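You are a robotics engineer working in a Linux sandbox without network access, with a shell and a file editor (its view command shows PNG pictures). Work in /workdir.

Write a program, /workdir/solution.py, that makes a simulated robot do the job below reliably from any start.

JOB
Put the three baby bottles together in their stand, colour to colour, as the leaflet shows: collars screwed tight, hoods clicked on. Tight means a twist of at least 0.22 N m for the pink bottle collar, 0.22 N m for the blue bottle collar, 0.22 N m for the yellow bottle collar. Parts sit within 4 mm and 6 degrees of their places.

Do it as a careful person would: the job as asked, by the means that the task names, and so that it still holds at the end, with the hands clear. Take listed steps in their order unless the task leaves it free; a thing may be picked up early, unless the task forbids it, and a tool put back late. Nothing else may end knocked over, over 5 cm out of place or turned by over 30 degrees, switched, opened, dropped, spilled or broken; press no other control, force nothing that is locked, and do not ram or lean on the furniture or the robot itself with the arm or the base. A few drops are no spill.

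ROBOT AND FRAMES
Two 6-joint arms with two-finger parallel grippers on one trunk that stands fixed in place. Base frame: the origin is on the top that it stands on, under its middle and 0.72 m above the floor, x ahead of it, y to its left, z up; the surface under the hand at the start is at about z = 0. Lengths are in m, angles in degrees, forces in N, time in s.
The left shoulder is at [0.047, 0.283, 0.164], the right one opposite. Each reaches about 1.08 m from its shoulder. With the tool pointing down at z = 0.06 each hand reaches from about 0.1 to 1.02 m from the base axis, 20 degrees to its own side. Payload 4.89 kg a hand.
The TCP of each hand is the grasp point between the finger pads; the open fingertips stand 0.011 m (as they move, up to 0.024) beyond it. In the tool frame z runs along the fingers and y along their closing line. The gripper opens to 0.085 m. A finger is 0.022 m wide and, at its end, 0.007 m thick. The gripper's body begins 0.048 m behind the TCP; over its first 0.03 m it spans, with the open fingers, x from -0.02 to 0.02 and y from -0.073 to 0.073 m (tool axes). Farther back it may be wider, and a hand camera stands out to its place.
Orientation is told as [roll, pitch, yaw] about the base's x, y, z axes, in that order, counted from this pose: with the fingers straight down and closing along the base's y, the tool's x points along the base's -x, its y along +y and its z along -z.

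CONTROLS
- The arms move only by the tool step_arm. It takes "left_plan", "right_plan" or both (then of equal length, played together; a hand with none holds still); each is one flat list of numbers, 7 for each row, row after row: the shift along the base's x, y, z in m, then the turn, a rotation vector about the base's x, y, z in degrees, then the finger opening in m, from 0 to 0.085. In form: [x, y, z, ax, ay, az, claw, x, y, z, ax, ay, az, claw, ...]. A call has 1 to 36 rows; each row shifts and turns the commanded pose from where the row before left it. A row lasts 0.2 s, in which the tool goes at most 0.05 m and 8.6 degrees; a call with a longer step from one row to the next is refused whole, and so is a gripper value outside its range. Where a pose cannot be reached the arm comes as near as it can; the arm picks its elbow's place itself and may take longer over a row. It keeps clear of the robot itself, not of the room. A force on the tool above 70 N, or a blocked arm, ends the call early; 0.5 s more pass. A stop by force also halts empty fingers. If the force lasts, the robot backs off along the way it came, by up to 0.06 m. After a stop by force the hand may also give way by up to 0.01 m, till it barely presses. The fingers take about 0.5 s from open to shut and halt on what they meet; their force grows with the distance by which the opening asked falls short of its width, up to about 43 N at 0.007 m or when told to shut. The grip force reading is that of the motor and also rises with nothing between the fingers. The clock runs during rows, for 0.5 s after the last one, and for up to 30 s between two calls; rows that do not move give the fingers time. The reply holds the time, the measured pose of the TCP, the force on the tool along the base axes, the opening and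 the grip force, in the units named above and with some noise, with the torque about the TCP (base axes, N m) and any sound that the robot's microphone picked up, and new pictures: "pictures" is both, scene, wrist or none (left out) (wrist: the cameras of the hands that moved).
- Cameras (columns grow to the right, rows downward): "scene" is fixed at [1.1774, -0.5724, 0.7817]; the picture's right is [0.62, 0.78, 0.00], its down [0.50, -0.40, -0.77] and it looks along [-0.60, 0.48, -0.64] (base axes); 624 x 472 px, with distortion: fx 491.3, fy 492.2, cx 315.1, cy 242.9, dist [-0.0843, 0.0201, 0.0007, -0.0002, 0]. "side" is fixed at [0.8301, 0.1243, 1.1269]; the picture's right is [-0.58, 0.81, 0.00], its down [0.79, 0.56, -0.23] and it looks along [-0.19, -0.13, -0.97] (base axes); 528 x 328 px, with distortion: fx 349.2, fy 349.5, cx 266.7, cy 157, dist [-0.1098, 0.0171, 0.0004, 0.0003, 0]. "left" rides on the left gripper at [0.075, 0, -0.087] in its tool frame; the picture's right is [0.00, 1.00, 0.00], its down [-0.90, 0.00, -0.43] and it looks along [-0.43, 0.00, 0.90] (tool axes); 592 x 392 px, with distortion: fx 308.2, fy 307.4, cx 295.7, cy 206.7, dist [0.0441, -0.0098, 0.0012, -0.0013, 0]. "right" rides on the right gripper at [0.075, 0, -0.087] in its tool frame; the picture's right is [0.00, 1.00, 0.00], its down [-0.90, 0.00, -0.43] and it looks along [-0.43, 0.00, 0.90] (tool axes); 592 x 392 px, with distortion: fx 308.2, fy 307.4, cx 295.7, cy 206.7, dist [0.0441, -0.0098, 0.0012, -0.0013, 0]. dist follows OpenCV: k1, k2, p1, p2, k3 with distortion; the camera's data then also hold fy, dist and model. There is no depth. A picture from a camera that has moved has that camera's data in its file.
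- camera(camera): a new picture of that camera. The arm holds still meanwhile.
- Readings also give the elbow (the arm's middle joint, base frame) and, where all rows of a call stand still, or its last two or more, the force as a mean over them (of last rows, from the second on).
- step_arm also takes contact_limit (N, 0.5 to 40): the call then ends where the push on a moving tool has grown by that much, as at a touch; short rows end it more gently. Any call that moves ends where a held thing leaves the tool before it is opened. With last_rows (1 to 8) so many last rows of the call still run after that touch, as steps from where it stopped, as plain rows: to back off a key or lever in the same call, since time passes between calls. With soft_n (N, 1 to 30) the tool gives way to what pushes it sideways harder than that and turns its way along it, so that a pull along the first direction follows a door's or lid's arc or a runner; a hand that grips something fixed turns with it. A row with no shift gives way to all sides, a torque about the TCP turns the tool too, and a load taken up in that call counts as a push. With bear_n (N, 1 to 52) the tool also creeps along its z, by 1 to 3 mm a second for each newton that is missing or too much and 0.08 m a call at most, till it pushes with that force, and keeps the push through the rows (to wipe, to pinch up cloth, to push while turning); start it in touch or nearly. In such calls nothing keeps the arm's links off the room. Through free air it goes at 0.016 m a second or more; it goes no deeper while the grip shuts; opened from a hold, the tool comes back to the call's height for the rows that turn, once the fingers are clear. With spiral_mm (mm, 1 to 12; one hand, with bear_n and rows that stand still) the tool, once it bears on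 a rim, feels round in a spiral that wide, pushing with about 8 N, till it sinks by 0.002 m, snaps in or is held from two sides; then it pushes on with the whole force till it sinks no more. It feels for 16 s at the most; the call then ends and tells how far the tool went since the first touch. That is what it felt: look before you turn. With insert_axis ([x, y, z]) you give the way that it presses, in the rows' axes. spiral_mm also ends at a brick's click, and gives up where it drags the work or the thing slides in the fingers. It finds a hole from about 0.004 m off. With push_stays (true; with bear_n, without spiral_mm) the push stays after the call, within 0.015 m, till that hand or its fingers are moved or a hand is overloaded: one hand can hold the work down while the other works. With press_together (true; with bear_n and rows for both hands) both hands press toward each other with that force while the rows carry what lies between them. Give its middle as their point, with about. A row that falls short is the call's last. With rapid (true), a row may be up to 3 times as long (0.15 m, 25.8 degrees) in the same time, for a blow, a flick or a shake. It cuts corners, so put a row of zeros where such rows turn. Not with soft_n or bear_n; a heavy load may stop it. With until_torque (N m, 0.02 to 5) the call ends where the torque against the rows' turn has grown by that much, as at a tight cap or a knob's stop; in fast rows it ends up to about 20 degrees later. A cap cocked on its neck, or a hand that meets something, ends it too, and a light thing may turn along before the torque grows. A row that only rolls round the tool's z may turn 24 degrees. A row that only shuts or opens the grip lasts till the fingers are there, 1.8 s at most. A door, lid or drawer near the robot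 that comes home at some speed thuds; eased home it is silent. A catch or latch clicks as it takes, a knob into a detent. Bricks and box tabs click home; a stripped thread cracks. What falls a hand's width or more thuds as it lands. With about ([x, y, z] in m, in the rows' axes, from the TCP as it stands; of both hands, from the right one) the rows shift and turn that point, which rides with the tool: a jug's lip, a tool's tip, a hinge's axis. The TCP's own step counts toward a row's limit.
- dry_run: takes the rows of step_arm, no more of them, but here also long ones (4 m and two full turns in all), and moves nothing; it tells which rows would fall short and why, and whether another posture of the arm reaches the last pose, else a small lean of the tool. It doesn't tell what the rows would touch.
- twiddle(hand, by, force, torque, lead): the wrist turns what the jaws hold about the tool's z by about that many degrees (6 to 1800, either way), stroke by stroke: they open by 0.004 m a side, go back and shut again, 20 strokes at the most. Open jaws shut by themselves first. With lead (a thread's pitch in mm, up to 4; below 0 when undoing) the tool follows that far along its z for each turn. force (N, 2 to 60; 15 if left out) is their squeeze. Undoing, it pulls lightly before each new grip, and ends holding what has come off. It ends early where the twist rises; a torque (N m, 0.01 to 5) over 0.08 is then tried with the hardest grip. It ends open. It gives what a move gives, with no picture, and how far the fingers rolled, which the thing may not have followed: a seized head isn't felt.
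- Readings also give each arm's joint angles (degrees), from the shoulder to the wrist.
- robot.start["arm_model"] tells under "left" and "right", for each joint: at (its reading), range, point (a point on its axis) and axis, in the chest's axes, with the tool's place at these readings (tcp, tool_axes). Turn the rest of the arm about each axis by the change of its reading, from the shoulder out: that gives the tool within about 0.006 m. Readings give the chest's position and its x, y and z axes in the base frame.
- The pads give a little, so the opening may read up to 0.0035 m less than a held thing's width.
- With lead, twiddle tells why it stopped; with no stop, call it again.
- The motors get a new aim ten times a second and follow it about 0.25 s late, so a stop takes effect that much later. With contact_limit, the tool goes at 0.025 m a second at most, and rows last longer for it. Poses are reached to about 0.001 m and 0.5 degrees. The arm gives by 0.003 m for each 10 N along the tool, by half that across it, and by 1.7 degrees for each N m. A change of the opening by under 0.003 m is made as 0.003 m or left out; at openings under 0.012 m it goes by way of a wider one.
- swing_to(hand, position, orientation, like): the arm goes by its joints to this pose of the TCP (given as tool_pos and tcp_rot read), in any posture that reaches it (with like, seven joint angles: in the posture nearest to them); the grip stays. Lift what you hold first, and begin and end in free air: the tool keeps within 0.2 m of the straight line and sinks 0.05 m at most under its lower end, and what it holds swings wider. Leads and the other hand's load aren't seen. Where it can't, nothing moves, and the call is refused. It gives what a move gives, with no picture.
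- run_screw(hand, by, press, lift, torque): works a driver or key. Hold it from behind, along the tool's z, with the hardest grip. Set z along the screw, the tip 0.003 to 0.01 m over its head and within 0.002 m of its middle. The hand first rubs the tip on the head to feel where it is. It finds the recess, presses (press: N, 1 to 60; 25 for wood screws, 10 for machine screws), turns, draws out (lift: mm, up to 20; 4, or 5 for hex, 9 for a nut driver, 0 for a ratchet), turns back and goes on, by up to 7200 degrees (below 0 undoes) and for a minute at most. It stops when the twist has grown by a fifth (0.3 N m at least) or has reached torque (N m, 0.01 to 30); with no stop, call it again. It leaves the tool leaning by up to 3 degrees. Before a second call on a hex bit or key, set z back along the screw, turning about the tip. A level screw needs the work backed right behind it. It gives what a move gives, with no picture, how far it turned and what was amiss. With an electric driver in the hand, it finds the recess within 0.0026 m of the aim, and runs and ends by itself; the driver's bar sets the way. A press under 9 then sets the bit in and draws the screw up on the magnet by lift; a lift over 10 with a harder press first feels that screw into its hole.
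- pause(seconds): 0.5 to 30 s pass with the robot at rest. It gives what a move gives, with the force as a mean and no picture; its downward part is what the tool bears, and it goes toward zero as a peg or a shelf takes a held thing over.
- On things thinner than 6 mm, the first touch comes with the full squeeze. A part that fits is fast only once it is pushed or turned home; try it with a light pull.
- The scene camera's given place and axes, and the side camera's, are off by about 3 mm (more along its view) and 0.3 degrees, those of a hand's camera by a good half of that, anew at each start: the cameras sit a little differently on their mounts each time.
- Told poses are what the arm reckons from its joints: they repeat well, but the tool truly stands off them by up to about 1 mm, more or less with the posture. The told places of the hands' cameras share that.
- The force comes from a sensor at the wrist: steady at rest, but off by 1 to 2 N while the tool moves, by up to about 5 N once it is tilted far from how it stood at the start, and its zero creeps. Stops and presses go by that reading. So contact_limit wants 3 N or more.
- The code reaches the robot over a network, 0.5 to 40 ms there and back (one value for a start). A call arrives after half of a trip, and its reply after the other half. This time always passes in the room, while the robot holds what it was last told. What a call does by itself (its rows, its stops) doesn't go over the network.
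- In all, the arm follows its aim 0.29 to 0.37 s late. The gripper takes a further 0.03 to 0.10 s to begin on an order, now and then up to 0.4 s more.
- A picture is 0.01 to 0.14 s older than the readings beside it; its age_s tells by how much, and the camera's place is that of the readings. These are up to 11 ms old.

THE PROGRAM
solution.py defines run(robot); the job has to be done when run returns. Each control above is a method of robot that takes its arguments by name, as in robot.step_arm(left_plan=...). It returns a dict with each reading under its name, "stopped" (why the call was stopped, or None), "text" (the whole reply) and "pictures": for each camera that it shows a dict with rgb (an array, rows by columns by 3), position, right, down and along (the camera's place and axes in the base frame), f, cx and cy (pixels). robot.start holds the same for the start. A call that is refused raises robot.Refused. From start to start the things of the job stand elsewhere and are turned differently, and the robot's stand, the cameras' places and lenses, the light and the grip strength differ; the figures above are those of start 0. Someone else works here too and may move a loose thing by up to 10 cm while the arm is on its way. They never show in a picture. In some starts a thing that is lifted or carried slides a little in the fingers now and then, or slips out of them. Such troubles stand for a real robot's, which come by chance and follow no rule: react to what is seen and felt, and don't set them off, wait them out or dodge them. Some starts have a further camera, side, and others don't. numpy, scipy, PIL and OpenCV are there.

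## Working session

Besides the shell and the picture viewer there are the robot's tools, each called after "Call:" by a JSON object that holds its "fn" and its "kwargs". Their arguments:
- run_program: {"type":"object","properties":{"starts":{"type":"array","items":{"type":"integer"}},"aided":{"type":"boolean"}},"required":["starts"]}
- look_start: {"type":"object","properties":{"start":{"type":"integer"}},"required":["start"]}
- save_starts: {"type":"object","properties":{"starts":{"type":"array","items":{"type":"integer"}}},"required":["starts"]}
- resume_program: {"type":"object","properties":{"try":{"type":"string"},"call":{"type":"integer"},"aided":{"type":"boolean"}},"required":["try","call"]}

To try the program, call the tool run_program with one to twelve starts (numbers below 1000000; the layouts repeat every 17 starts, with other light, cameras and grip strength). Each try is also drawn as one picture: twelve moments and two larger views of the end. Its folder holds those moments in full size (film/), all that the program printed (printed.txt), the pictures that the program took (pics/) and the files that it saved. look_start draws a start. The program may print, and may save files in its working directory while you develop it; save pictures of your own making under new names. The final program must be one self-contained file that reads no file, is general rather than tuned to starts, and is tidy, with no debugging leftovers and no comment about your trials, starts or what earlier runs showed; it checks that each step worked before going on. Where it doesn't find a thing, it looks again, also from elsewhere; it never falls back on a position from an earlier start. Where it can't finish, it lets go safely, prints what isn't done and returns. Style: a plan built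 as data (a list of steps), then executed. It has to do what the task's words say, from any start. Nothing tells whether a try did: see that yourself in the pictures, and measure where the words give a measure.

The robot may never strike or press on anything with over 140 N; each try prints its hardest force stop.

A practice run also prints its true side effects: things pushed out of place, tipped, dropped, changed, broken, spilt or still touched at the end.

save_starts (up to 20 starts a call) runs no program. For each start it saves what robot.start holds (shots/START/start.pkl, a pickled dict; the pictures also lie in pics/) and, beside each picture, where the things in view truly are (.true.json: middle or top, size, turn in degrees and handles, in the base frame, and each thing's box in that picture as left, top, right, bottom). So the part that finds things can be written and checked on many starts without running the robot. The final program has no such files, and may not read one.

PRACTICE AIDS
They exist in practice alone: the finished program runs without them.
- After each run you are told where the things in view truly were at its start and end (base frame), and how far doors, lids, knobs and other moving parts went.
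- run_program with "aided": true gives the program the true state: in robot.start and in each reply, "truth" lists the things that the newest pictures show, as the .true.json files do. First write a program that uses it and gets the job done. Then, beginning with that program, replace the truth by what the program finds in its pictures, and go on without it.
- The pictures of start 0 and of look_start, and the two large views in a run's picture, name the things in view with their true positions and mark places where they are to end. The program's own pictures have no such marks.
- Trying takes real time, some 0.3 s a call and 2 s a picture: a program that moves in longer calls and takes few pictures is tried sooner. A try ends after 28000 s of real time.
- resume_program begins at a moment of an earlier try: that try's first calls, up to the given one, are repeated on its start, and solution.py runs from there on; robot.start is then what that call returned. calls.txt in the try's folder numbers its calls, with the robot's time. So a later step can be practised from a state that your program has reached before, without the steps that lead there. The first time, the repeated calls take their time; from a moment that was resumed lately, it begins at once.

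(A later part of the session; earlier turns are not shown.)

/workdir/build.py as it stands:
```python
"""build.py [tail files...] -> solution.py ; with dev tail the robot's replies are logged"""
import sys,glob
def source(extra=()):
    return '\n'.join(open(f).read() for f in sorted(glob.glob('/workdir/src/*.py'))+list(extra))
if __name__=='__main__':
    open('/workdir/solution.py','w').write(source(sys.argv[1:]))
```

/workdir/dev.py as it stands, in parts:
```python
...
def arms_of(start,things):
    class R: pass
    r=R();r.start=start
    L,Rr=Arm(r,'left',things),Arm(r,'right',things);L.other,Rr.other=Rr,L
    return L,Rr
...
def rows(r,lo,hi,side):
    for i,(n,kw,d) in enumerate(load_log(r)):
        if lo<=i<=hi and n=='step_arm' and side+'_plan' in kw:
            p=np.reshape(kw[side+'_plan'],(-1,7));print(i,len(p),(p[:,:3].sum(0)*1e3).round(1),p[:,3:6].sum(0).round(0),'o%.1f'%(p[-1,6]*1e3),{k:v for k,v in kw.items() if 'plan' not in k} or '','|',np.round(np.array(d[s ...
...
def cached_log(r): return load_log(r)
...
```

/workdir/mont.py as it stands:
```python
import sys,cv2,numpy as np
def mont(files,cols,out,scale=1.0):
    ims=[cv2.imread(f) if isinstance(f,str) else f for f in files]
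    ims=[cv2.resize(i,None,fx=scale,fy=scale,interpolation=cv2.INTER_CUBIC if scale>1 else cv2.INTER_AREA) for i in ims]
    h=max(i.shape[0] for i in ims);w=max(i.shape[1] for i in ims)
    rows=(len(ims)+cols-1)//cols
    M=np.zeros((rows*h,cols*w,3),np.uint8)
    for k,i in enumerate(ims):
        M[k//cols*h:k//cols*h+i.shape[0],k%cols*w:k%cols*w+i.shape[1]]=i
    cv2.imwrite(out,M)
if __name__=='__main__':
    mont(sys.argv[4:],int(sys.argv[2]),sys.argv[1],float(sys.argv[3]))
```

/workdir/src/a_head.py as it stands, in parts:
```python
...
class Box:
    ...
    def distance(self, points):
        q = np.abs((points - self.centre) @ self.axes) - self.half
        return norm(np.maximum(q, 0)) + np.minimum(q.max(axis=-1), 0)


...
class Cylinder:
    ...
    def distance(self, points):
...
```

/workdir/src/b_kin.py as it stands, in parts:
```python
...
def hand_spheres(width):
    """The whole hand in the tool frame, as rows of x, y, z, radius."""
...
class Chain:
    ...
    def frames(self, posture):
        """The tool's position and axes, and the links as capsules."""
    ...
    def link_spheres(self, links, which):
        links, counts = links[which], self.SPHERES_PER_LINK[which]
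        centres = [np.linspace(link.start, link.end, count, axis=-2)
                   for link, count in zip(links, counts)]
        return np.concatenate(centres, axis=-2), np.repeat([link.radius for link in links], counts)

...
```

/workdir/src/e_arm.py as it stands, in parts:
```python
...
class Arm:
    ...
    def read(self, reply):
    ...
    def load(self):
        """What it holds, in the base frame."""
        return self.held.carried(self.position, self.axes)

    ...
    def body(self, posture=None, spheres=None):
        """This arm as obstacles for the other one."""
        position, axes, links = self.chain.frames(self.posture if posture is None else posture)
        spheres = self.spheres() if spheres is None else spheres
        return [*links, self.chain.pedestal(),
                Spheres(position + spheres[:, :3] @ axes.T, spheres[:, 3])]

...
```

```bash
cd /workdir && cat src/i_job.py; cat dev.py; cat mk.sh dev_state.py dev_trace.py dev_log.py
```

```text
# ---------------------------------------------------------------------------- the job

RUN_DOWN = 720.0        # turn that takes a collar well past the end of its thread
TIGHT = 0.36            # twist aimed at, N m
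TIGHT_ENOUGH = 0.28     # twist accepted where the pads slip on the collar
PRESSES = (15, 25, 34, 43, 52)      # forces tried on a hood till it clicks, N


class Job(Table):
    """The actions of the plan. Each checks its own result, and raises Trouble if it is not so."""

    # ---- taking hold and letting go

    def approach(self, grasps, part, views=()):
        """Bring the open fingers round a part, checking on the way that it is still there."""
        arm, grip, held = grasps[0].arm, grasps[0].grip, grasps[0].held
        arm.opening = grip.opening
        places, frames, _ = arm.chain.frames(np.array([grasp.posture for grasp in grasps
                                                       if grasp.held is held and grasp.arm is arm]))
        arm.travel(*arm.chain.solve(places - APPROACH * frames[..., 2], frames))
        view, among = arm.picture(), self.around(part.centre, [part])
        if any(part in stack for stack in self.stacks.values()):
            self.refit_stacked(part, [view])
        elif refit(part, [view], among=among).support < BELIEVABLE:
            raise Trouble(f"the {part} has been moved")
        else:
            if part.tilt < 8 and arm.other.held is None:
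                part.become(part.moved(0, shortest_turn(part.axis, UP)))
            part.become(settle(part, [*views, view], among=among))
        position, axes = arm.pose_for(held, part)
        arm.go(position - 0.7 * APPROACH * axes[:, 2], axes, pace=0.012)
        arm.move(position, axes, pace=0.004, contact_limit=6)
        if norm(arm.position - position) > 0.003:
            raise Trouble(f"the fingers met something on their way to the {part}")
        return arm

    def grasp(self, grasps, part, views=()):
        arm, grip = self.approach(grasps, part, views), grasps[0].grip
        arm.set_opening(grip.squeeze)
        arm.grip = grip
        if not grip.width - 0.0055 < arm.width < grip.width + 0.003:
            raise Trouble(f"the fingers did not shut on the {part} as they should")
        return arm

    @staticmethod
    def carry_off(arm, held):
        arm.held = held
        arm.go(arm.position + LIFT * UP, arm.axes, pace=0.012)

    def release(self, arm):
        arm.set_opening(arm.grip.opening)
        arm.held = arm.grip = None
        arm.back_off()

    def meet(self, arm, meeting):
        """Offer what the arm holds to the other hand, which grips it as well."""
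        arm.travel(meeting.posture)
        views = self.both_views(arm, arm.load().centre)
        return self.grasp(meeting.grasps, self.refit_load(arm, views), views)

    def fetch(self, shape, colour):
        """Pick up a part for this bottle; returns the arm that has it."""
        def plan(parts):
            return next(((part, *way) for part in parts
                         if (way := fetching(self.arms, part, goal))), None)

        def known():
            return sorted((part for part in self.loose() if (part.shape, part.colour) == wanted),
                          key=lambda part: (part.tilt > 45, -part.centre[2]))

        goal, wanted = self.seat(shape, colour), kind(shape, colour)
        part, views = self.askew.get(colour), ()
        if part is None:
            if not known():
                self.survey()
            if not known():
                raise Trouble(f"no {goal} is to be seen")
            part, grasps, _ = self.with_room(lambda: plan(known()))
            part, views = self.inspect(part, grasps[0].arm)
        _, grasps, meeting = self.with_room(lambda: plan([part]))
        self.clear_way(grasps[0].arm)
        arm = self.grasp(grasps, part, views)
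        self.things.remove(part)
        self.askew.pop(colour, None)
        self.carry_off(arm, grasps[0].held)
        if meeting:
            arm = self.meet(arm, meeting)
            arm.held = meeting.grasps[0].held
            self.release(arm.other)
        return arm

    # ---- putting a part in its place

    def refit_load(self, arm, views):
        """Measure how a part lies in the hand, as it may have slid or turned between the pads."""
        load = settle(arm.load(), views, Leeway((0.005, 0.0004, 0.005, 1, 10, 1), arm.axes),
                      reaches=WIDE, among=self.around(arm.position))
        if load.support < BELIEVABLE:
            raise Trouble(f"the {load} is not in the hand")
        arm.held = load.seen_from(arm.position, arm.axes)
        return load

    def both_views(self, arm, spot, without=()):
        """The view of the arm's own camera, and one from the side by the other arm's."""
        views = [arm.picture()]
        arm.other.opening = FULL_OPEN
        with suppress(Trouble):
            views.append(arm.other.look(spot, 0.24, 60, unlike=views, without=without))
        return views

    def hover(self, arm, goal, rise):
        """Carry the part to this height over its goal."""
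        self.clear_way(arm)
        postures, costs = placing_costs(arm, arm.held, arm.grip, goal)
        costs += np.nan_to_num(norm((postures - arm.posture) * JOINT_COST)) / 300
        places, frames, _ = arm.chain.frames(postures[[k for k in np.argsort(costs)[:5]
                                                       if np.isfinite(costs[k])]])
        arm.travel(*arm.chain.solve(places + rise * UP, frames))

    def align(self, arm, colour):
        """Set the part upright over what it is to stand on, going by pictures that show both."""
        shape, stack = arm.held.shape, self.stacks[colour]
        goal, rise = self.seat(shape, colour), shape.hover - shape.seat
        position, axes = arm.pose_for(arm.held, goal)
        arm.claims = [arm.chain.solve(position - back * axes[:, 2], axes) for back in (0, APPROACH)]
        views = self.both_views(arm, goal.position + 0.7 * rise * UP, [self.stand, *stack])
        arm.claims = []
        cameras = [arm, arm.other][:len(views)]
        for _ in range(4):
            load = self.refit_load(arm, views)
            if not self.follow_stand(views, [load]) and not stack:
                raise Trouble("the stand is not where it was")
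            if stack:
                self.refit_stacked(stack[-1], views, [load])
            goal = self.seat(shape, colour)
            arm.go(*arm.pose_for(arm.held, goal.moved(rise * UP)), pace=0.008, spin_pace=3.0)
            if norm((load.position - goal.position)[:2]) < 0.004 and load.tilt < 4:
                return goal, cameras
            views = [camera.picture() for camera in cameras]
        raise Trouble(f"the {goal} does not come to rest over its place")

    @staticmethod
    def lower(arm, goal):
        """Let the part down gently, easing it in if it catches; tells whether it is down."""
        def left():
            return (arm.load().position - goal.position)[2]

        arm.shift(-(left() + 0.001) * UP, pace=0.0025, contact_limit=4)
        if left() > 0.002:
            arm.run([], still=min(6 + int(left() / MM), 30), bear_n=7, insert_axis=[0, 0, -1])
        if left() > 0.003:
            arm.run([], still=8, bear_n=7, insert_axis=[0, 0, -1], spiral_mm=3)
        return left() < 0.003

    def put(self, shape, colour):
        if not self.has(shape, colour):
            self.deliver(self.fetch(shape, colour), colour)

    def deliver(self, arm, colour):
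        """Stand what the arm holds on the stack of this colour."""
        shape = arm.held.shape
        self.hover(arm, self.seat(shape, colour), shape.hover - shape.seat + 0.015)
        for _ in range(3):
            goal, cameras = self.align(arm, colour)
            if self.lower(arm, goal):
                break
            arm.go(arm.position + (shape.hover - arm.load().position[2]) * UP, arm.axes, pace=0.01)
        else:
            raise Trouble(f"the {goal} does not go into its place")
        self.release(arm)
        views = [camera.picture() for camera in cameras]
        self.follow_stand(views, [goal])
        part = settle(self.seat(shape, colour), views, among=self.around(goal.position))
        if part.support < BELIEVABLE or not self.is_seated(part, colour):
            raise Trouble(f"the {part} does not sit right")
        self.add_to_stack(part, colour)
        self.clear_way(arm)

    # ---- collars and hoods

    def from_above(self, part, grip, stack):
        options = [(0.0, grip, in_hand(part, grip, 0))]
        grasps = self.with_room(lambda: best_grasps(self.arms, part, options, without=stack))
        self.clear_way(grasps[0].arm)
        return grasps

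    def screw(self, shape, colour):
        """Run the collar down its thread with one hand, till the bottle turns along."""
        stack, grip = self.stacks[colour], shape.grips[0]
        collar = stack[-1]
        arm = self.approach(self.from_above(collar, grip, stack), collar)
        spins = np.arange(-165.0, 166.0, 5.0)
        postures = np.column_stack([np.tile(arm.posture[:5], (len(spins), 1)), spins])
        free, _ = ndimage.label(arm.gaps(postures, hand_spheres(grip.opening),
                                         arm.obstacles(stack)) > 0.004)
        first, last = spins[free == free[np.abs(spins - arm.posture[5]).argmin()]][[0, -1]]
        turned = 0.0
        while turned < RUN_DOWN:
            arm.set_opening(grip.opening)
            arm.shift(spin=(first - arm.posture[5]) * arm.axes[:, 2], spin_pace=22.0)
            arm.set_opening(grip.squeeze)
            arm.grip, stroke = grip, min(last - first, RUN_DOWN + 30 - turned)
            turned += stroke
            if arm.shift(spin=stroke * arm.axes[:, 2], spin_pace=12.0, bear_n=6,
                         until_torque=0.3)["stopped"]:
                break
        self.release(arm)
        views = self.both_views(arm, collar.centre, stack)
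        closed = replace(stack[0], shape=CLOSED, position=np.append(collar.position[:2], CLOSED.seat))
        seen = settle(collar.moved(-THREAD * UP), views, among=self.around(collar.centre, [collar]))
        if seen.support < BELIEVABLE or seen.tilt > 5 or seen.position[2] > shape.seat - THREAD / 2:
            raise Trouble(f"the {collar} has not gone down its thread")
        self.things[:] = [thing for thing in self.things if thing not in stack] + [closed]
        stack[:] = [closed]

    def tighten(self, shape, colour):
        """Twist the collar tight while the other hand holds the bottle: in the stand if that
        hand can get there, or else above it."""
        self.put(shape, colour)
        bottle = self.stacks[colour][0]
        grasp, meeting, lifted = self.with_room(lambda: tightening(self.arms, bottle))
        self.clear_way(grasp.arm)
        arm = self.grasp([grasp if lifted else grasp._replace(posture=meeting.posture)], bottle)
        if lifted:
            self.take_off_stack(colour)
            self.carry_off(arm, grasp.held)
            holder = self.meet(arm, meeting)
        else:
            holder = self.grasp(meeting.grasps, bottle)
        twist = self.twist(arm)
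        if lifted:
            arm.set_opening(grasp.grip.opening)
            arm.set_opening(grasp.grip.squeeze)
        else:
            self.release(arm)
        self.release(holder)
        if lifted:
            self.deliver(arm, colour)
        if twist < TIGHT_ENOUGH:
            raise Trouble(f"the {colour} collar took only {twist:.2f} N m")
        print(f"{colour} collar: {twist:.2f} N m")

    @staticmethod
    def twist(arm):
        """Turn clockwise, stroke by stroke, till the twist is there; returns the twist."""
        axis, first = arm.axes[:, 2], arm.posture[5]
        for _ in range(20):
            arm.set_opening(arm.grip.opening)
            arm.shift(spin=(first - arm.posture[5]) * axis, spin_pace=12.0, still=2)
            zero = arm.torque @ axis
            arm.set_opening(arm.grip.squeeze)
            arm.shift(spin=(SWEEP - 8) * axis, spin_pace=0.8, until_torque=0.25)
            for _ in range(8):
                arm.shift(spin=axis)
                if (twist := zero - arm.torque @ axis) > TIGHT:
                    break
            if twist > TIGHT_ENOUGH:
                break
        return twist

    def press(self, shape, colour):
        """Press on the hood with the fingertips, harder and harder, till it clicks."""
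        stack = self.stacks[colour]
        arm = self.approach(self.from_above(stack[-1], ON_HOOD, stack), stack[-1])
        clicked = any("snap" in arm.run([], still=6, bear_n=force)["text"] for force in PRESSES)
        arm.back_off()
        if not clicked:
            raise Trouble(f"the {stack[-1]} did not click")

    # ---- after a mishap

    def set_down(self, arm):
        """Put what the arm holds on a free spot of a board."""
        upright, lying, _ = resting_poses(arm.held.shape, arm.held.colour)
        spots = [board.place(np.array([x, y, 0.005])) for board in self.things
                 if board.shape is BOARD for x in (0, -0.07, 0.07) for y in (0, -0.06, 0.06)]
        others = [thing for thing in self.things if thing.shape is not BOARD]
        for pose, spot in itertools.product(upright + lying[::5], spots):
            goal = pose.moved(spot)
            if max(overlap(goal, thing) for thing in others) < -0.02:
                with suppress(Trouble):
                    self.hover(arm, goal, 0.04)
                    arm.shift(-0.045 * UP, pace=0.0025, contact_limit=4)
                    self.things.append(replace(arm.load(), support=BELIEVABLE + 0.1))
                    return self.release(arm)
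        raise Trouble(f"there is no place to put the {arm.held} down")

    def let_go(self):
        """Empty both hands without dropping anything, and bring the arms to rest."""
        for arm in sorted(self.arms, key=lambda arm: arm.held is not None):
            arm.claims = []
            arm.run([], still=2)
            if arm.held and arm.width > arm.grip.squeeze + 0.001:
                self.set_down(arm)
            elif arm.grip:
                self.release(arm)
            elif clearance(arm.position[None], 0.0, arm.obstacles(), horizon=1.0) < 0.05:
                arm.back_off()
        for arm in self.arms:
            self.clear_way(arm)


# ---------------------------------------------------------------------------- the plan

Step = namedtuple("Step", "stage action shape colour")
STAGES = [[(Job.put, BOTTLE)],
          [(Job.put, VENT)],
          [(Job.put, TEAT)],
          [(Job.put, COLLAR), (Job.screw, COLLAR), (Job.tighten, CLOSED)],
          [(Job.put, HOOD), (Job.press, HOOD)]]
PLAN = [Step(stage, action, shape, colour) for stage, actions in enumerate(STAGES)
        for colour in COLOURS for action, shape in actions]
TRIES = 6               # for each stage of each bottle


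def describe(step):
    return f"{step.action.__name__} {step.shape.name} ({step.colour})"


def undone_by_mishap(job, step):
    """Steps that have to be done again, as their part is no longer in its place."""
    shapes = [part.shape for part in job.stacks[step.colour]]
    if CLOSED in shapes or (CLOSED, step.colour) in job.spare:
        shapes += [BOTTLE, VENT, TEAT, COLLAR]
    return step.shape not in shapes


def execute(job, done):
    """Do the steps in order. After a failure the other bottles of that stage come first."""
    failures = Counter()
    while True:
        given_up = {colour for (_, colour), count in failures.items() if count >= TRIES}
        steps = [step for step in PLAN if step not in done and step.colour not in given_up]
        if not steps:
            return
        step = min(steps, key=lambda step: (step.stage, failures[step.stage, step.colour]))
        try:
            if any(arm.grip for arm in job.arms):
                job.let_go()
            step.action(job, step.shape, step.colour)
            done.add(step)
        except (Trouble, job.robot.Refused) as trouble:
            print(f"{describe(step)}: {trouble}")
            failures[step.stage, step.colour] += 1
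            with suppress(Trouble, job.robot.Refused):
                job.let_go()
                job.check_stack(step.colour, step.shape)
            done -= {step for step in done if undone_by_mishap(job, step)}


def run(robot):
    job, done = Job(robot), set()
    try:
        job.get_bearings()
        execute(job, done)
        job.let_go()
    except (Trouble, robot.Refused) as trouble:
        print(f"stopped: {trouble}")
    missing = [describe(step) for step in PLAN if step not in done]
    print("not done: " + ", ".join(missing) if missing else "all three bottles are assembled")
"""dev helpers: exec'd source + replay of logged runs"""
import build,pickle,time,sys,json,glob,os
exec(compile(build.source(['/workdir/dev_state.py']),'src','exec'))
from mont import mont
np.set_printoptions(precision=4,suppress=True,linewidth=160)
def rundir(r): return r if os.path.isdir(r) else sorted(glob.glob(f'/workdir/runs/{r}*'))[-1]
def load_log(r):
    d=rundir(r);calls=pickle.load(open(d+'/log.pkl','rb'))
    files={}
    for f in sorted(glob.glob(d+'/pics/*.png'),key=lambda f:int(os.path.basename(f).split('_')[0])): files.setdefault(f[:-4].split('_')[-1],[]).append(f)
    for c in calls:
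        for k,p in c[2]['pictures'].items(): p['file']=files[k].pop(0)
    return calls
def withrgb(d):
    d=dict(d);d['pictures']={k:dict(p,rgb=cv2.imread(p['file'])[...,::-1].copy()) for k,p in d['pictures'].items()};return d
class End(BaseException): pass
class Replay:
    class Refused(Exception): pass
    def __init__(s,r,stop=10**9): s.calls=load_log(r);s.start=withrgb(s.calls[0][2]);s.i=0;s.stop=stop
    def __getattr__(s,name):
        def call(**kw):
            s.i+=1
            if s.i>=min(len(s.calls),s.stop): raise End('end of log')
            n,k,d=s.calls[s.i]
            if n!=name or set(k)!=set(kw): raise End(f'diverged at {s.i}: {name}{list(kw)} vs {n}{list(k)}')
            return withrgb(d)
        return call
def arms_of(start,things):
    class R: pass
    r=R();r.start=start
    L,Rr=Arm(r,'left',things),Arm(r,'right',things);L.other,Rr.other=Rr,L
    return L,Rr
def views_of(r,things=None,upto=10**9):
    calls=load_log(r);L,Rr=arms_of(calls[0][2],[] if things is None else things);out=[]
    for i,(n,kw,d) in enumerate(calls[:upto]):
        if 'left_tool_pos' in d: L.read(d);Rr.read(d)
        for k,p in withrgb(d)['pictures'].items():
            v=L.view(p,{'left':L.mount,'right':Rr.mount}.get(k,np.zeros(6)));v.name=k;v.call=i;v.file=p['file'];out.append(v)
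    return out,L,Rr
def truth(n):
    out={}
    for f in glob.glob(f'/workdir/shots/{n%17}/pics/*.true.json'):
        for t in json.load(open(f))['things']: out[t['name'],tuple(t['centre'])]=t
    return list(out.values())
def draw(view,things,col=(0,255,0),scale=1,mask=True):
    im=np.clip(view.rgb,0,255).astype(np.uint8)[...,::-1].copy()
    if mask: im[view.hidden_from<9]=im[view.hidden_from<9]//2+np.array([60,0,0],np.uint8)
    if scale!=1: im=cv2.resize(im,None,fx=scale,fy=scale,interpolation=cv2.INTER_CUBIC)
    for t in things:
        if t is None: continue
        for o in t.outlines():
            for p in view.project(view.trace(o)[0]):
                x,y=np.round((p+0.5)*scale-0.5).astype(int);im[max(y,0):max(y+1+(scale>2),0),max(x,0):max(x+1+(scale>2),0)]=col
    return im
def crop(view,things,at,size=0.07,px=300,**kw):
    c=view.project(at);h=size*view.focal[0]/view.local(at)[2];sc=px/(2*h)
    M=np.array([[sc,0,px/2-sc*c[0]],[0,sc,px/2-sc*c[1]]])
    im=np.clip(view.rgb,0,255).astype(np.uint8)[...,::-1].copy();im[view.hidden_from<9]=im[view.hidden_from<9]//2+np.array([60,0,0],np.uint8)
    im=cv2.warpAffine(im,M,(px,px),flags=cv2.INTER_CUBIC)
    for t,col in zip(things,[(0,255,0),(255,0,255),(0,0,255)]*9):
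        for o in t.outlines():
            for p in view.project(view.trace(o)[0]):
                x,y=np.round(M@[*p,1]).astype(int);im[max(y,0):max(y+1,0),max(x,0):max(x+2,0)]=col
    return im
RUNS=['016_start17','016_start18','016_start19','016_start21','016_start24','016_start25','016_start30','016_start33','015_start11']
def surveyed(r):
    things=[];vs,L,Rr=views_of(r,things,upto=60)
    lf=find_leaflet(vs[:7]);st=find_stand(vs[:7]);st=replace(st,position=st.position*[1,1,0]);things+=[lf,st]
    for a in (L,Rr):
        mine=[v for v in vs[7:] if v.name==a.side][:4]
        if mine: st2=refit(st,mine,Leeway((.03,.03,.0003,.1,.1,15)),calibrate=True,reaches=(0.015,0.01,0.006,0.004,0.003,0.002,0.0015))
    m=L.mount.copy(),Rr.mount.copy()
    vs=[v for v in vs if v.name in ('left','right')]
    for v in vs: v.follow_mount();v.screens=[lf.obstacles()[0]]
    things[:]=[refit(lf,vs,LEANING),st2]
    return vs,things,L,Rr
def start_of(r): return int(r.split('start')[-1].split('_')[0])
ALL=[(s,c if s in (BOTTLE,COLLAR,HOOD) else '') for s in (BOTTLE,VENT,TEAT,COLLAR,HOOD) for c in COLOURS]
def match(p,tr):
    name={'bottle':p.colour+' feeding bottle','vent':'vent tube','teat':'bottle teat','collar':p.colour+' bottle collar','hood':p.colour+' bottle hood','stand':'bottle stand'}[p.shape.name]
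    return min((t for t in tr if t['name']==name),key=lambda t:norm(t['centre']-p.centre))

def restore(r,call,stop=10**9):
    """the job as it was at the start of the step that began at this call, on a replaying robot"""
    rb=Replay(r,stop);rb.i=call
    return _undump(open(f'{rundir(r)}/state{call:04d}.pkl','rb').read(),rb)
def frames_at(f,*a):
    """run till the replay ends; returns {function name: locals}"""
    try: f(*a);print('returned')
    except (End,Trouble) as e:
        print('ended:',repr(e));tb=e.__traceback__;out={}
        while tb: out[tb.tb_frame.f_code.co_name]=tb.tb_frame.f_locals;tb=tb.tb_next
        return out
def th(t): return f'{t} {np.round(t.position*1e3,1).tolist()} t{t.tilt:.1f} s{t.support:.2f}'
def sheet(ims,name,cols=4):
    ims=list(ims);h=max(i.shape[0] for i in ims);w=max(i.shape[1] for i in ims);rows=-(-len(ims)//cols)
    out=np.zeros((rows*h,min(cols,len(ims))*w,3),np.uint8)
    for k,i in enumerate(ims): out[k//cols*h:k//cols*h+i.shape[0],k%cols*w:k%cols*w+i.shape[1]]=i
    cv2.imwrite('/workdir/v/'+name+'.png',out)
def pics(r,lo,hi):
    """(call, name, picture) of a stretch of calls"""
    return [(i,k,withrgb(c[2])['pictures'][k]) for i,c in enumerate(load_log(r)) if lo<=i<=hi for k in c[2]['pictures']]
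def show(r,lo,hi,name='a',cols=3,scale=0.75,at=None,size=0.07,px=300):
    ims=[]
    for i,k,p in pics(r,lo,hi):
        if at is None: im=cv2.resize(p['rgb'][...,::-1],None,fx=scale,fy=scale,interpolation=cv2.INTER_AREA)
        else: im=crop(View(p,np.zeros(6)),[],np.array(at),size,px)
        cv2.putText(im,f'{i} {k}',(4,14),0,0.5,(0,255,0),1);ims.append(im)
    sheet(ims,name,cols)
def rows(r,lo,hi,side):
    for i,(n,kw,d) in enumerate(load_log(r)):
        if lo<=i<=hi and n=='step_arm' and side+'_plan' in kw:
            p=np.reshape(kw[side+'_plan'],(-1,7));print(i,len(p),(p[:,:3].sum(0)*1e3).round(1),p[:,3:6].sum(0).round(0),'o%.1f'%(p[-1,6]*1e3),{k:v for k,v in kw.items() if 'plan' not in k} or '','|',np.round(np.array(d[side+'_tool_pos'])*1e3,1),'F',np.round(d[side+'_ft_force'],1),'T',np.round(d[side+'_wrist_torque'],2),'w%.1f'%(d[side+'_gripper_width']*1e3),d[side+'_gripper_force'],(d['stopped'] or '')[:60],[l for l in d['text'].split('\n') if 'heard' in l] or '')
import functools
@functools.lru_cache(4)
def cached_log(r): return load_log(r)
def job_at(r,call):
    """state of the step running at this call, with the arms as they were then"""
    f=max(f for f in glob.glob(rundir(r)+'/state*.pkl') if int(f[-8:-4])<=call)
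    job=_undump(open(f,'rb').read(),None if 0 else object());set_arms(job,r,call);return job
def set_arms(job,r,call):
    d=next(c[2] for c in cached_log(r)[call::-1] if 'left_tool_pos' in c[2])
    for a in job.arms: a.read(d)
def view_at(job,r,call):
    set_arms(job,r,call);(k,p),=withrgb(cached_log(r)[call][2])['pictures'].items();arm=job.arms[k=='right'];v=arm.view(p,arm.mount);v.name=k;return v
NAMES={'bottle':'%s feeding bottle','vent':'vent tube','teat':'bottle teat','collar':'%s bottle collar','hood':'%s bottle hood','stand':'bottle stand','closed bottle':'%s feeding bottle'}
def true_at(r,call,thing):
    n=NAMES[thing.shape.name];n=n%thing.colour if '%' in n else n
    c=thing.place(np.array([0,0,.049])) if thing.shape is CLOSED else thing.centre
    ts=[t for t in cached_log(r)[call][2]['truth'] if t['name']==n]
    t=min(ts,key=lambda t:norm(t['centre']-c),default=None)
    return t and ((c-t['centre'])*1e3,t['tilt'],np.array(t['centre']))
python3 build.py dev_state.py dev_trace.py "$@" dev_log.py && python3 -c "import solution"

import pickle as _pk, io as _io
class _P(_pk.Pickler):
    def persistent_id(s,o):
        g=globals()
        if isinstance(o,Shape): return ('shape',o.name)
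        if isinstance(o,type) and g.get(o.__name__) is o and o.__module__==__name__: return ('cls',o.__name__)
        if o is s.robot: return ('robot',)
        if isinstance(o,np.ndarray) and o.size>100000: return ('none',)
class _U(_pk.Unpickler):
    def persistent_load(s,p):
        g=globals()
        if p[0]=='shape': return next(v for v in g.values() if isinstance(v,Shape) and v.name==p[1])
        return g[p[1]] if p[0]=='cls' else s.robot if p[0]=='robot' else None
def _dump(job):
    f=_io.BytesIO();p=_P(f);p.robot=job.robot;p.dump(job);return f.getvalue()
def _undump(b,robot):
    u=_U(_io.BytesIO(b));u.robot=robot;return u.load()

import time as _time
_T=[];_DEPTH=[0]
def _say(*a): _T.append(' '.join(str(x) for x in a));open('trace.txt','a').write(_T[-1]+'\n')
def _wrap(cls,name,show=None):
    f=cls.__dict__[name];static=isinstance(f,staticmethod);f=f.__func__ if static else f
    def g(*a,**k):
        _say(f'[{len(_CALLS[0].calls)-1}] > {name}',*[x.side if isinstance(x,Arm) else x.name if isinstance(x,Shape) else x for x in a[0 if static else 1:] if isinstance(x,(str,Thing,Arm,Shape))])
        if name in ('put','screw','tighten','press') and _DEPTH[0]==0: open(f'state{len(_CALLS[0].calls)-1:04d}.pkl','wb').write(_dump(a[0]))
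        _DEPTH[0]+=1
        try: r=f(*a,**k)
        except Trouble as e: _say(f'[{len(_CALLS[0].calls)-1}] !! {name}',e);raise
        finally: _DEPTH[0]-=1
        if show: _say('    =',show(r,*a))
        return r
    g.__name__=name;setattr(cls,name,staticmethod(g) if static else g);return g
def _th(t): return f'{t} {np.round(t.position*1e3,1).tolist()} t{t.tilt:.1f} s{t.support:.2f}'
_CALLS=[None]
for _n in ('survey',): _wrap(Table,_n,lambda r,s,*a:'; '.join(_th(t) for t in s.things))
_wrap(Table,'inspect',lambda r,*a:_th(r[0]));_wrap(Table,'slide_leaflet',lambda r,s,*a:(a[-1].round(3),(s.leaflet.centre-s.leaflet_was.centre).round(3),s.leaflet.support))
_wrap(Table,'check_stack',lambda r,s,c,*a:([str(t) for t in s.stacks[c]],[_th(t) for t in s.askew.values()]))
_wrap(Job,'grasp',lambda r,s,g,p,*a:(r.side,round(r.width,4),'slant',round(angle_between(g[0].held.axis,-UP)),'h%.0f cost%.1f'%(g[0].grip.height*1e3,g[0].cost),_th(p)))
for _n in ('meet','align','set_down','let_go'): _wrap(Job,_n)
_wrap(Job,'lower',lambda r,arm,goal:'%s %.1f'%(r,(arm.load().position-goal.position)[2]*1e3));_wrap(Job,'twist',lambda r,*a:r)
_new={getattr(Job,_n):_wrap(Job,_n) for _n in ('put','screw','tighten','press')}
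PLAN=[s._replace(action=_new[s.action]) for s in PLAN]
_fit=fit
def fit(guesses,*a,**k):
    r=_fit(guesses,*a,**k)
    import sys
    fr=sys._getframe(1)
    while fr.f_code.co_name in ('refit','settle'): fr=fr.f_back
    if fr.f_code.co_name in ('approach','align','deliver','screw','refit_load','refit_stacked','follow_stand','check_stack','get_bearings'): _say('      fit',fr.f_code.co_name,len(a[1]),' | '.join(_th(t)+f' d{np.round((t.centre-g.centre)*1e3,1).tolist()}' for t,g in zip(r,guesses)))
    return r
_run0=run
def run(robot):
    _CALLS[0]=robot;t=_time.process_time();_run0(robot);_say('cpu',_time.process_time()-t)

import pickle as _pickle, traceback as _tb
class _Logged:
    def __init__(s,robot):
        s._r=robot;s.start=robot.start;s.Refused=robot.Refused;s.calls=[('start',{},s._strip(robot.start))]
    def _strip(s,d):
        d=dict(d);d['pictures']={k:{a:b for a,b in p.items() if a!='rgb'} for k,p in d.get('pictures',{}).items()};return d
    def __getattr__(s,name):
        def call(**kw):
            d=getattr(s._r,name)(**kw);s.calls.append((name,kw,s._strip(d)));return d
        return call
_run=run
def run(robot):
    log=_Logged(robot)
    try: _run(log)
    except Exception: _tb.print_exc()
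    finally: _pickle.dump(log.calls,open('log.pkl','wb'))
```

```bash
cd /workdir && sed -n 278,306p src/d_vision.py; cat runs/022_start11/printed.txt | head -40; grep -n -v '      fit' runs/022_start11/trace.txt | cut -c1-260 | head -90
```

```text
def fit(guesses, leeways, views, reaches=NARROW, among=(), calibrate=False):
    """Move things till their outlines lie on the edges in the views. They may hide each other,
    or be hidden by the things they are among. Each view may be off by a little of its own;
    with calibrate, the mount that the views share is fitted as well."""
    things = list(guesses)
    first_view, size = 6 * len(things), 6 * len(things) + 3 * len(views) + 6
    spreads = np.concatenate([*(leeway.spread for leeway in leeways),
                              [VIEW_SPREAD] * 3 * len(views),
                              MOUNT_SPREAD * (1 if calibrate else 1e-4)])
    shifts = np.zeros((len(views), 3))
    for reach in reaches:
        columns = []
        for t, thing in enumerate(things):
            others = [other for other in (*things, *among) if other is not thing]
            solids = [solid for other in others for solid in other.obstacles()]
            backdrop = [outline for other in others for outline in other.outlines()]
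            for (v, view), (o, outline) in itertools.product(enumerate(views),
                                                             enumerate(thing.outlines())):
                alike = [piece for tint, pieces, band in backdrop for piece in pieces
                         if tint == outline.tint and not band]
                edges = view.edges(outline._replace(pieces=[p + shifts[v] for p in outline.pieces]),
                                   reach, solids, alike)
                if edges is not None:
                    rows, own = np.zeros((len(edges.points), size)), first_view + 3 * v
                    rows[:, 6 * t:6 * t + 6], rows[:, own:own + 3], rows[:, -6:] = edge_slopes(
                        view, edges, thing.centre, leeways[t].frame)
                    columns.append((rows * spreads, *np.broadcast_arrays(*edges[2:], t, o)))
        if not columns:
            return [replace(thing, support=0.0) for thing in guesses]
put vent (blue): the left arm did not arrive: None
put vent (yellow): the left arm did not arrive: None
put vent (blue): the left arm did not arrive: None
put vent (yellow): the left arm did not arrive: None
put vent (blue): the left arm did not arrive: None
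put vent (yellow): the left arm did not arrive: None
put vent (blue): the left arm did not arrive: None
put vent (yellow): the left arm did not arrive: None
put vent (blue): the left arm did not arrive: None
put vent (yellow): the left arm did not arrive: None
put vent (blue): the left arm did not arrive: None
put vent (yellow): the left arm did not arrive: None
put teat (pink): the left arm finds no free way
pink collar: 0.36 N m
not done: put vent (blue), put vent (yellow), put teat (blue), put teat (yellow), put collar (blue), screw collar (blue), tighten closed bottle (blue), put collar (yellow), screw collar (yellow), tighten closed bottle (yellow), put hood (blue), press hood (blue), put hood (yellow), press hood (yellow)
3:[23] > survey
4:    = leaflet [352.5, 317.1, 5.0] t58.7 s0.84; stand [376.8, 62.0, -0.0] t0.1 s0.85; board [230.2, -97.7, 0.0] t0.1 s0.72; board [653.2, 289.0, 0.0] t0.1 s0.69; post [232.1, -103.6, 10.0] t0.0 s0.00; post [177.2, -162.0, 10.0] t0.0 s0.00; post [288.0, -42.0,
5:[40] > put bottle pink
6:[40] > inspect pink bottle left
7:    = pink bottle [267.6, -10.6, 11.9] t1.0 s0.57
8:[44] > grasp pink bottle
12:    = ('left', 0.0501, 'slant', 0, 'h46 cost0.1', 'pink bottle [268.9, -10.2, 11.9] t0.0 s0.58')
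13:[51] > align left pink
17:[55] > lower left pink bottle
18:    = True 1.5
22:[61] > put bottle blue
23:[61] > inspect blue bottle right
24:    = blue bottle [80.9, -94.6, 11.8] t1.0 s0.75
25:[66] > grasp blue bottle
29:    = ('right', 0.0497, 'slant', 0, 'h46 cost0.2', 'blue bottle [81.6, -94.2, 11.3] t0.0 s0.73')
30:[73] > align right blue
34:[77] > lower right blue bottle
35:    = True 1.0
39:[83] > put bottle yellow
40:[83] > inspect yellow bottle right
41:    = yellow bottle [143.0, -7.1, 11.6] t0.9 s0.56
42:[87] > grasp yellow bottle
46:    = ('right', 0.0501, 'slant', 0, 'h46 cost0.1', 'yellow bottle [143.8, -7.3, 11.6] t0.0 s0.57')
47:[94] > align right yellow
51:[96] > lower right yellow bottle
52:    = True 1.0
56:[100] > put vent pink
57:[100] > inspect vent right
58:    = vent [232.3, -102.2, 10.6] t0.5 s0.89
59:[104] > grasp vent
63:    = ('right', 0.0108, 'slant', 0, 'h67 cost2.6', 'vent [232.8, -101.7, 10.7] t0.0 s0.91')
64:[111] > align right pink
69:[115] > lower right vent
70:    = True 0.6
74:[121] > put vent blue
75:[121] > inspect vent left
76:[125] !! inspect the left arm did not arrive: None
77:[125] !! put the left arm did not arrive: None
78:[125] > let_go
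79:[128] > check_stack blue vent
85:    = (['blue bottle'], [])
86:[134] > put vent yellow
87:[134] > inspect vent left
88:[137] !! inspect the left arm did not arrive: None
89:[137] !! put the left arm did not arrive: None
90:[137] > let_go
91:[140] > check_stack yellow vent
97:    = (['yellow bottle'], [])
98:[146] > put vent blue
99:[146] > inspect vent left
100:[149] !! inspect the left arm did not arrive: None
101:[149] !! put the left arm did not arrive: None
102:[149] > let_go
103:[152] > check_stack blue vent
109:    = (['blue bottle'], [])
110:[158] > put vent yellow
111:[158] > inspect vent left
112:[161] !! inspect the left arm did not arrive: None
113:[161] !! put the left arm did not arrive: None
114:[161] > let_go
115:[164] > check_stack yellow vent
121:    = (['yellow bottle'], [])
122:[170] > put vent blue
123:[170] > inspect vent left
124:[173] !! inspect the left arm did not arrive: None
125:[173] !! put the left arm did not arrive: None
126:[173] > let_go
127:[176] > check_stack blue vent
133:    = (['blue bottle'], [])
134:[182] > put vent yellow
135:[182] > inspect vent left
136:[185] !! inspect the left arm did not arrive: None
137:[185] !! put the left arm did not arrive: None
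138:[185] > let_go
139:[188] > check_stack yellow vent
145:    = (['yellow bottle'], [])
146:[194] > put vent blue
147:[194] > inspect vent left
148:[197] !! inspect the left arm did not arrive: None
149:[197] !! put the left arm did not arrive: None
150:[197] > let_go
151:[200] > check_stack blue vent
157:    = (['blue bottle'], [])
158:[206] > put vent yellow
159:[206] > inspect vent left
160:[209] !! inspect the left arm did not arrive: None
161:[209] !! put the left arm did not arrive: None
162:[209] > let_go
163:[212] > check_stack yellow vent
169:    = (['yellow bottle'], [])
```

```bash
cd /workdir && cat > t30.py <<'E'
from dev import *
r='022_start11'
rows(r,121,128,'left')
L=cached_log(r)
for i in (124,125,137): print(i,L[i][2]['text'][:1500],'\n')
E
python3 t30.py
```

```text
121 11 [-99.4  67.5 245.1] [37. 21. 65.] o85.0  | [338.2 176.2 498.5] F [ 0.   0.  -0.6] T [-0.01  0.   -0.02] w85.2 0.0  
123 13 [ -61.8 -281.  -357.4] [-6. 50. 44.] o85.0  | [ 276.6 -104.8  141.1] F [ 1.2 -1.2  0.9] T [ 0.2   0.02 -0.12] w85.2 0.0  
125 9 [-95.3 -58.   55.8] [ 11. -48. -30.] o85.0  | [ 190.5 -154.7  183.2] F [ 0.1 -0.3 -0.5] T [ 0.04  0.02 -0.01] w85.2 0.1  
126 2 [0. 0. 0.] [0. 0. 0.] o85.0  | [ 190.7 -154.7  183.1] F [ 0.1 -0.1 -0.2] T [ 0.01  0.01 -0.02] w85.2 0.1  
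128 14 [147.9 330.5 315. ] [ -0.  -0. -22.] o85.0  | [338.5 175.6 498.1] F [ 0.6 -0.1 -0.3] T [ 0.02  0.08 -0.02] w85.2 0.1  
124 taken 

125 time_s: 237.1
left_tool_pos: [0.1905, -0.1547, 0.1832]
left_tcp_rot: [0.4, 0.3, 2.3]
left_ft_force: [0.1, -0.3, -0.5]
left_wrist_torque: [0.04, 0.02, -0.01]
left_gripper_width: 0.0852
left_gripper_force: 0.1
left_joint angles: [64.0, 15.4, 0.0, 96.7, 111.6, 89.9, 66.4]
left_elbow: [0.1029, 0.3151, 0.574]
left hand out of reach, approached as far as the arm can: row 8 (row 8: the arm would meet the other arm; short by 0.019 m and 6.0 degrees)
right_tool_pos: [0.3326, -0.4737, 0.4551]
right_tcp_rot: [0.0, -0.2, -40.2]
right_ft_force: [0.8, -0.9, -0.3]
right_wrist_torque: [0.14, 0.11, 0.02]
right_gripper_width: 0.0293
right_gripper_force: 0.2
right_joint angles: [-40.0, -30.0, 0.0, 95.1, 65.3, 90.0, 0.3]
right_elbow: [-0.099, -0.2779, 0.5318]
left joints allow a turn about the tool's z of: [0.0, -100.0]
chest position: [-0.0001, -0.0002, 0.164]
chest axes: [[1.0, 0.0, 0.0], [0.0, 1.0, 0.0], [0.0, 0.0, 1.0]] 

137 time_s: 260.3
left_tool_pos: [0.203, -0.1622, 0.173]
left_tcp_rot: [4.1, 6.5, -2.0]
left_ft_force: [0.3, -0.3, 0.2]
left_wrist_torque: [0.03, 0.04, -0.01]
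left_gripper_width: 0.0852
left_gripper_force: 0.0
left_joint angles: [61.8, 19.7, 0.0, 91.1, 104.0, 86.5, 59.4]
left_elbow: [0.1222, 0.2902, 0.5638]
left hand out of reach, approached as far as the arm can: row 6 (row 6: the arm would meet the other arm; short by 0.012 m and 5.0 degrees)
right_tool_pos: [0.3326, -0.4737, 0.4551]
right_tcp_rot: [0.0, -0.2, -40.2]
right_ft_force: [0.6, -0.7, -0.4]
right_wrist_torque: [0.13, 0.09, 0.02]
right_gripper_width: 0.0293
right_gripper_force: 0.0
right_joint angles: [-40.0, -30.0, 0.0, 95.1, 65.3, 90.0, 0.3]
right_elbow: [-0.099, -0.2779, 0.5318]
left joints allow a turn about the tool's z of: [0.0, -30.0]
chest position: [-0.0002, -0.0002, 0.164]
chest axes: [[1.0, 0.0, 0.0], [0.0, 1.0, 0.0], [0.0, 0.0, 1.0]] 
```

```bash
cd /workdir && cat > t31.py <<'E'
from dev import *
import re
for d in sorted(glob.glob('runs/*')):
    if not os.path.exists(d+'/log.pkl'): continue
    try: calls=pickle.load(open(d+'/log.pkl','rb'))
    except Exception as e: print(d,e);continue
    if 'arm_model' not in calls[0][2]: continue
    L,R=arms_of(calls[0][2],[])
    least=[]
    for i,(n,kw,c) in enumerate(calls):
        if 'left_tool_pos' not in c: continue
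        L.read(c);R.read(c)
        ls=[l for l in c.get('text','').split('\n') if 'out of reach' in l]
        def table(a):
            pos,ax,links=a.chain.frames(a.posture);sp=hand_spheres(a.width);hand=pos+sp[:,:3]@ax.T
            out=[]
            for k,o in enumerate(a.other.body()):
                g=o.distance(hand)-sp[:,3];j=g.argmin();out.append((round(g[j]*1e3),'hand',sp[j,:3].round(3).tolist(),k))
                for m in range(7):
                    cs,rs=a.chain.link_spheres(links,slice(m,m+1));out.append((round((o.distance(cs)-rs).min()*1e3),m,k))
            return sorted(out,key=lambda o:o[0])[:3]
        if ls:
            print(d,i,ls[0][:200]);print('    ',table(L if ls[0].startswith('left') else R))
        elif np.isfinite(L.posture).all() and np.isfinite(R.posture).all() and d>='runs/020':
            t=table(L)[0];t2=table(R)[0]
            least+= [(t,i,'L'),(t2,i,'R')]
    least=[l for l in least if not(l[0][1]=='hand' and l[0][-1]==8)]
    print(d,'least',sorted(least,key=lambda l:l[0][0])[:3])
E
python3 t31.py 2>&1 | cut -c1-330 | tail -70
```

```text
runs/015_start0 least []
runs/015_start11 least []
runs/016_start17 least []
runs/016_start18 least []
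runs/016_start19 least []
runs/016_start21 least []
runs/016_start24 21 left hand out of reach, approached as far as the arm can: row 7 (row 7: the arm would meet the robot's body; short by 0.004 m and 1.0 degrees)
     [(403, 2, 2), (424, 1, 2), (436, 2, 1)]
runs/016_start24 least []
runs/016_start25 least []
runs/016_start30 least []
runs/016_start33 least []
runs/017_start5 least []
runs/018_start21 least []
runs/019_start23 least []
runs/019_start24 least []
runs/020_start2 least [((59, 'hand', [0.011, -0.05, 0.01], 6), 20, 'L'), ((59, 6, 8), 20, 'R'), ((125, 'hand', [0.007, -0.066, -0.036], 6), 120, 'L')]
runs/021_start2 least [((31, 6, 8), 491, 'L'), ((31, 'hand', [-0.011, 0.05, 0.01], 6), 491, 'R'), ((32, 6, 8), 490, 'L')]
runs/022_start0 least [((22, 'hand', [-0.011, -0.05, 0.01], 6), 20, 'L'), ((22, 6, 8), 20, 'R'), ((25, 6, 8), 495, 'L')]
runs/022_start11 125 left hand out of reach, approached as far as the arm can: row 8 (row 8: the arm would meet the other arm; short by 0.019 m and 6.0 degrees)
     [(28, 'hand', [0.007, -0.066, -0.036], 0), (35, 'hand', [0.079, 0.0, -0.096], 1), (56, 6, 1)]
runs/022_start11 137 left hand out of reach, approached as far as the arm can: row 6 (row 6: the arm would meet the other arm; short by 0.012 m and 5.0 degrees)
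     [(17, 'hand', [0.007, -0.066, -0.036], 0), (35, 'hand', [0.079, 0.0, -0.096], 1), (63, 6, 1)]
runs/022_start11 149 left hand out of reach, approached as far as the arm can: row 6 (row 6: the arm would meet the other arm; short by 0.012 m and 5.0 degrees)
     [(17, 'hand', [0.007, -0.066, -0.036], 0), (34, 'hand', [0.079, 0.0, -0.096], 1), (63, 6, 1)]
runs/022_start11 161 left hand out of reach, approached as far as the arm can: row 6 (row 6: the arm would meet the other arm; short by 0.012 m and 5.0 degrees)
     [(18, 'hand', [0.007, -0.066, -0.036], 0), (35, 'hand', [0.079, 0.0, -0.096], 1), (63, 6, 1)]
runs/022_start11 173 left hand out of reach, approached as far as the arm can: row 6 (row 6: the arm would meet the other arm; short by 0.013 m and 5.0 degrees)
     [(18, 'hand', [0.007, -0.066, -0.036], 0), (36, 'hand', [0.079, 0.0, -0.096], 1), (64, 6, 1)]
runs/022_start11 185 left hand out of reach, approached as far as the arm can: row 6 (row 6: the arm would meet the other arm; short by 0.012 m and 5.0 degrees)
     [(17, 'hand', [0.007, -0.066, -0.036], 0), (35, 'hand', [0.079, 0.0, -0.096], 1), (63, 6, 1)]
runs/022_start11 197 left hand out of reach, approached as far as the arm can: row 6 (row 6: the arm would meet the other arm; short by 0.012 m and 5.0 degrees)
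     [(18, 'hand', [0.007, -0.066, -0.036], 0), (35, 'hand', [0.079, 0.0, -0.096], 1), (63, 6, 1)]
runs/022_start11 209 left hand out of reach, approached as far as the arm can: row 6 (row 6: the arm would meet the other arm; short by 0.01 m and 4.0 degrees)
     [(18, 'hand', [0.007, -0.066, -0.036], 0), (35, 'hand', [0.079, 0.0, -0.096], 1), (62, 6, 1)]
runs/022_start11 221 left hand out of reach, approached as far as the arm can: row 6 (row 6: the arm would meet the other arm; short by 0.01 m and 4.0 degrees)
     [(19, 'hand', [0.007, -0.066, -0.036], 0), (35, 'hand', [0.079, 0.0, -0.096], 1), (63, 6, 1)]
runs/022_start11 233 left hand out of reach, approached as far as the arm can: row 6 (row 6: the arm would meet the other arm; short by 0.012 m and 5.0 degrees)
     [(17, 'hand', [0.007, -0.066, -0.036], 0), (35, 'hand', [0.079, 0.0, -0.096], 1), (63, 6, 1)]
runs/022_start11 245 left hand out of reach, approached as far as the arm can: row 6 (row 6: the arm would meet the other arm; short by 0.012 m and 5.0 degrees)
     [(17, 'hand', [0.007, -0.066, -0.036], 0), (35, 'hand', [0.079, 0.0, -0.096], 1), (64, 6, 1)]
runs/022_start11 257 left hand out of reach, approached as far as the arm can: row 6 (row 6: the arm would meet the other arm; short by 0.012 m and 5.0 degrees)
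     [(17, 'hand', [0.007, -0.066, -0.036], 0), (35, 'hand', [0.079, 0.0, -0.096], 1), (63, 6, 1)]
runs/022_start11 least [((17, 'hand', [0.007, -0.066, -0.036], 0), 138, 'L'), ((17, 0, 8), 138, 'R'), ((17, 'hand', [0.007, -0.066, -0.036], 0), 139, 'L')]
runs/022_start5 least [((18, 'hand', [0.009, -0.056, 0.005], 5), 155, 'L'), ((18, 5, 8), 155, 'R'), ((31, 'hand', [-0.007, -0.066, -0.036], 4), 160, 'L')]
```

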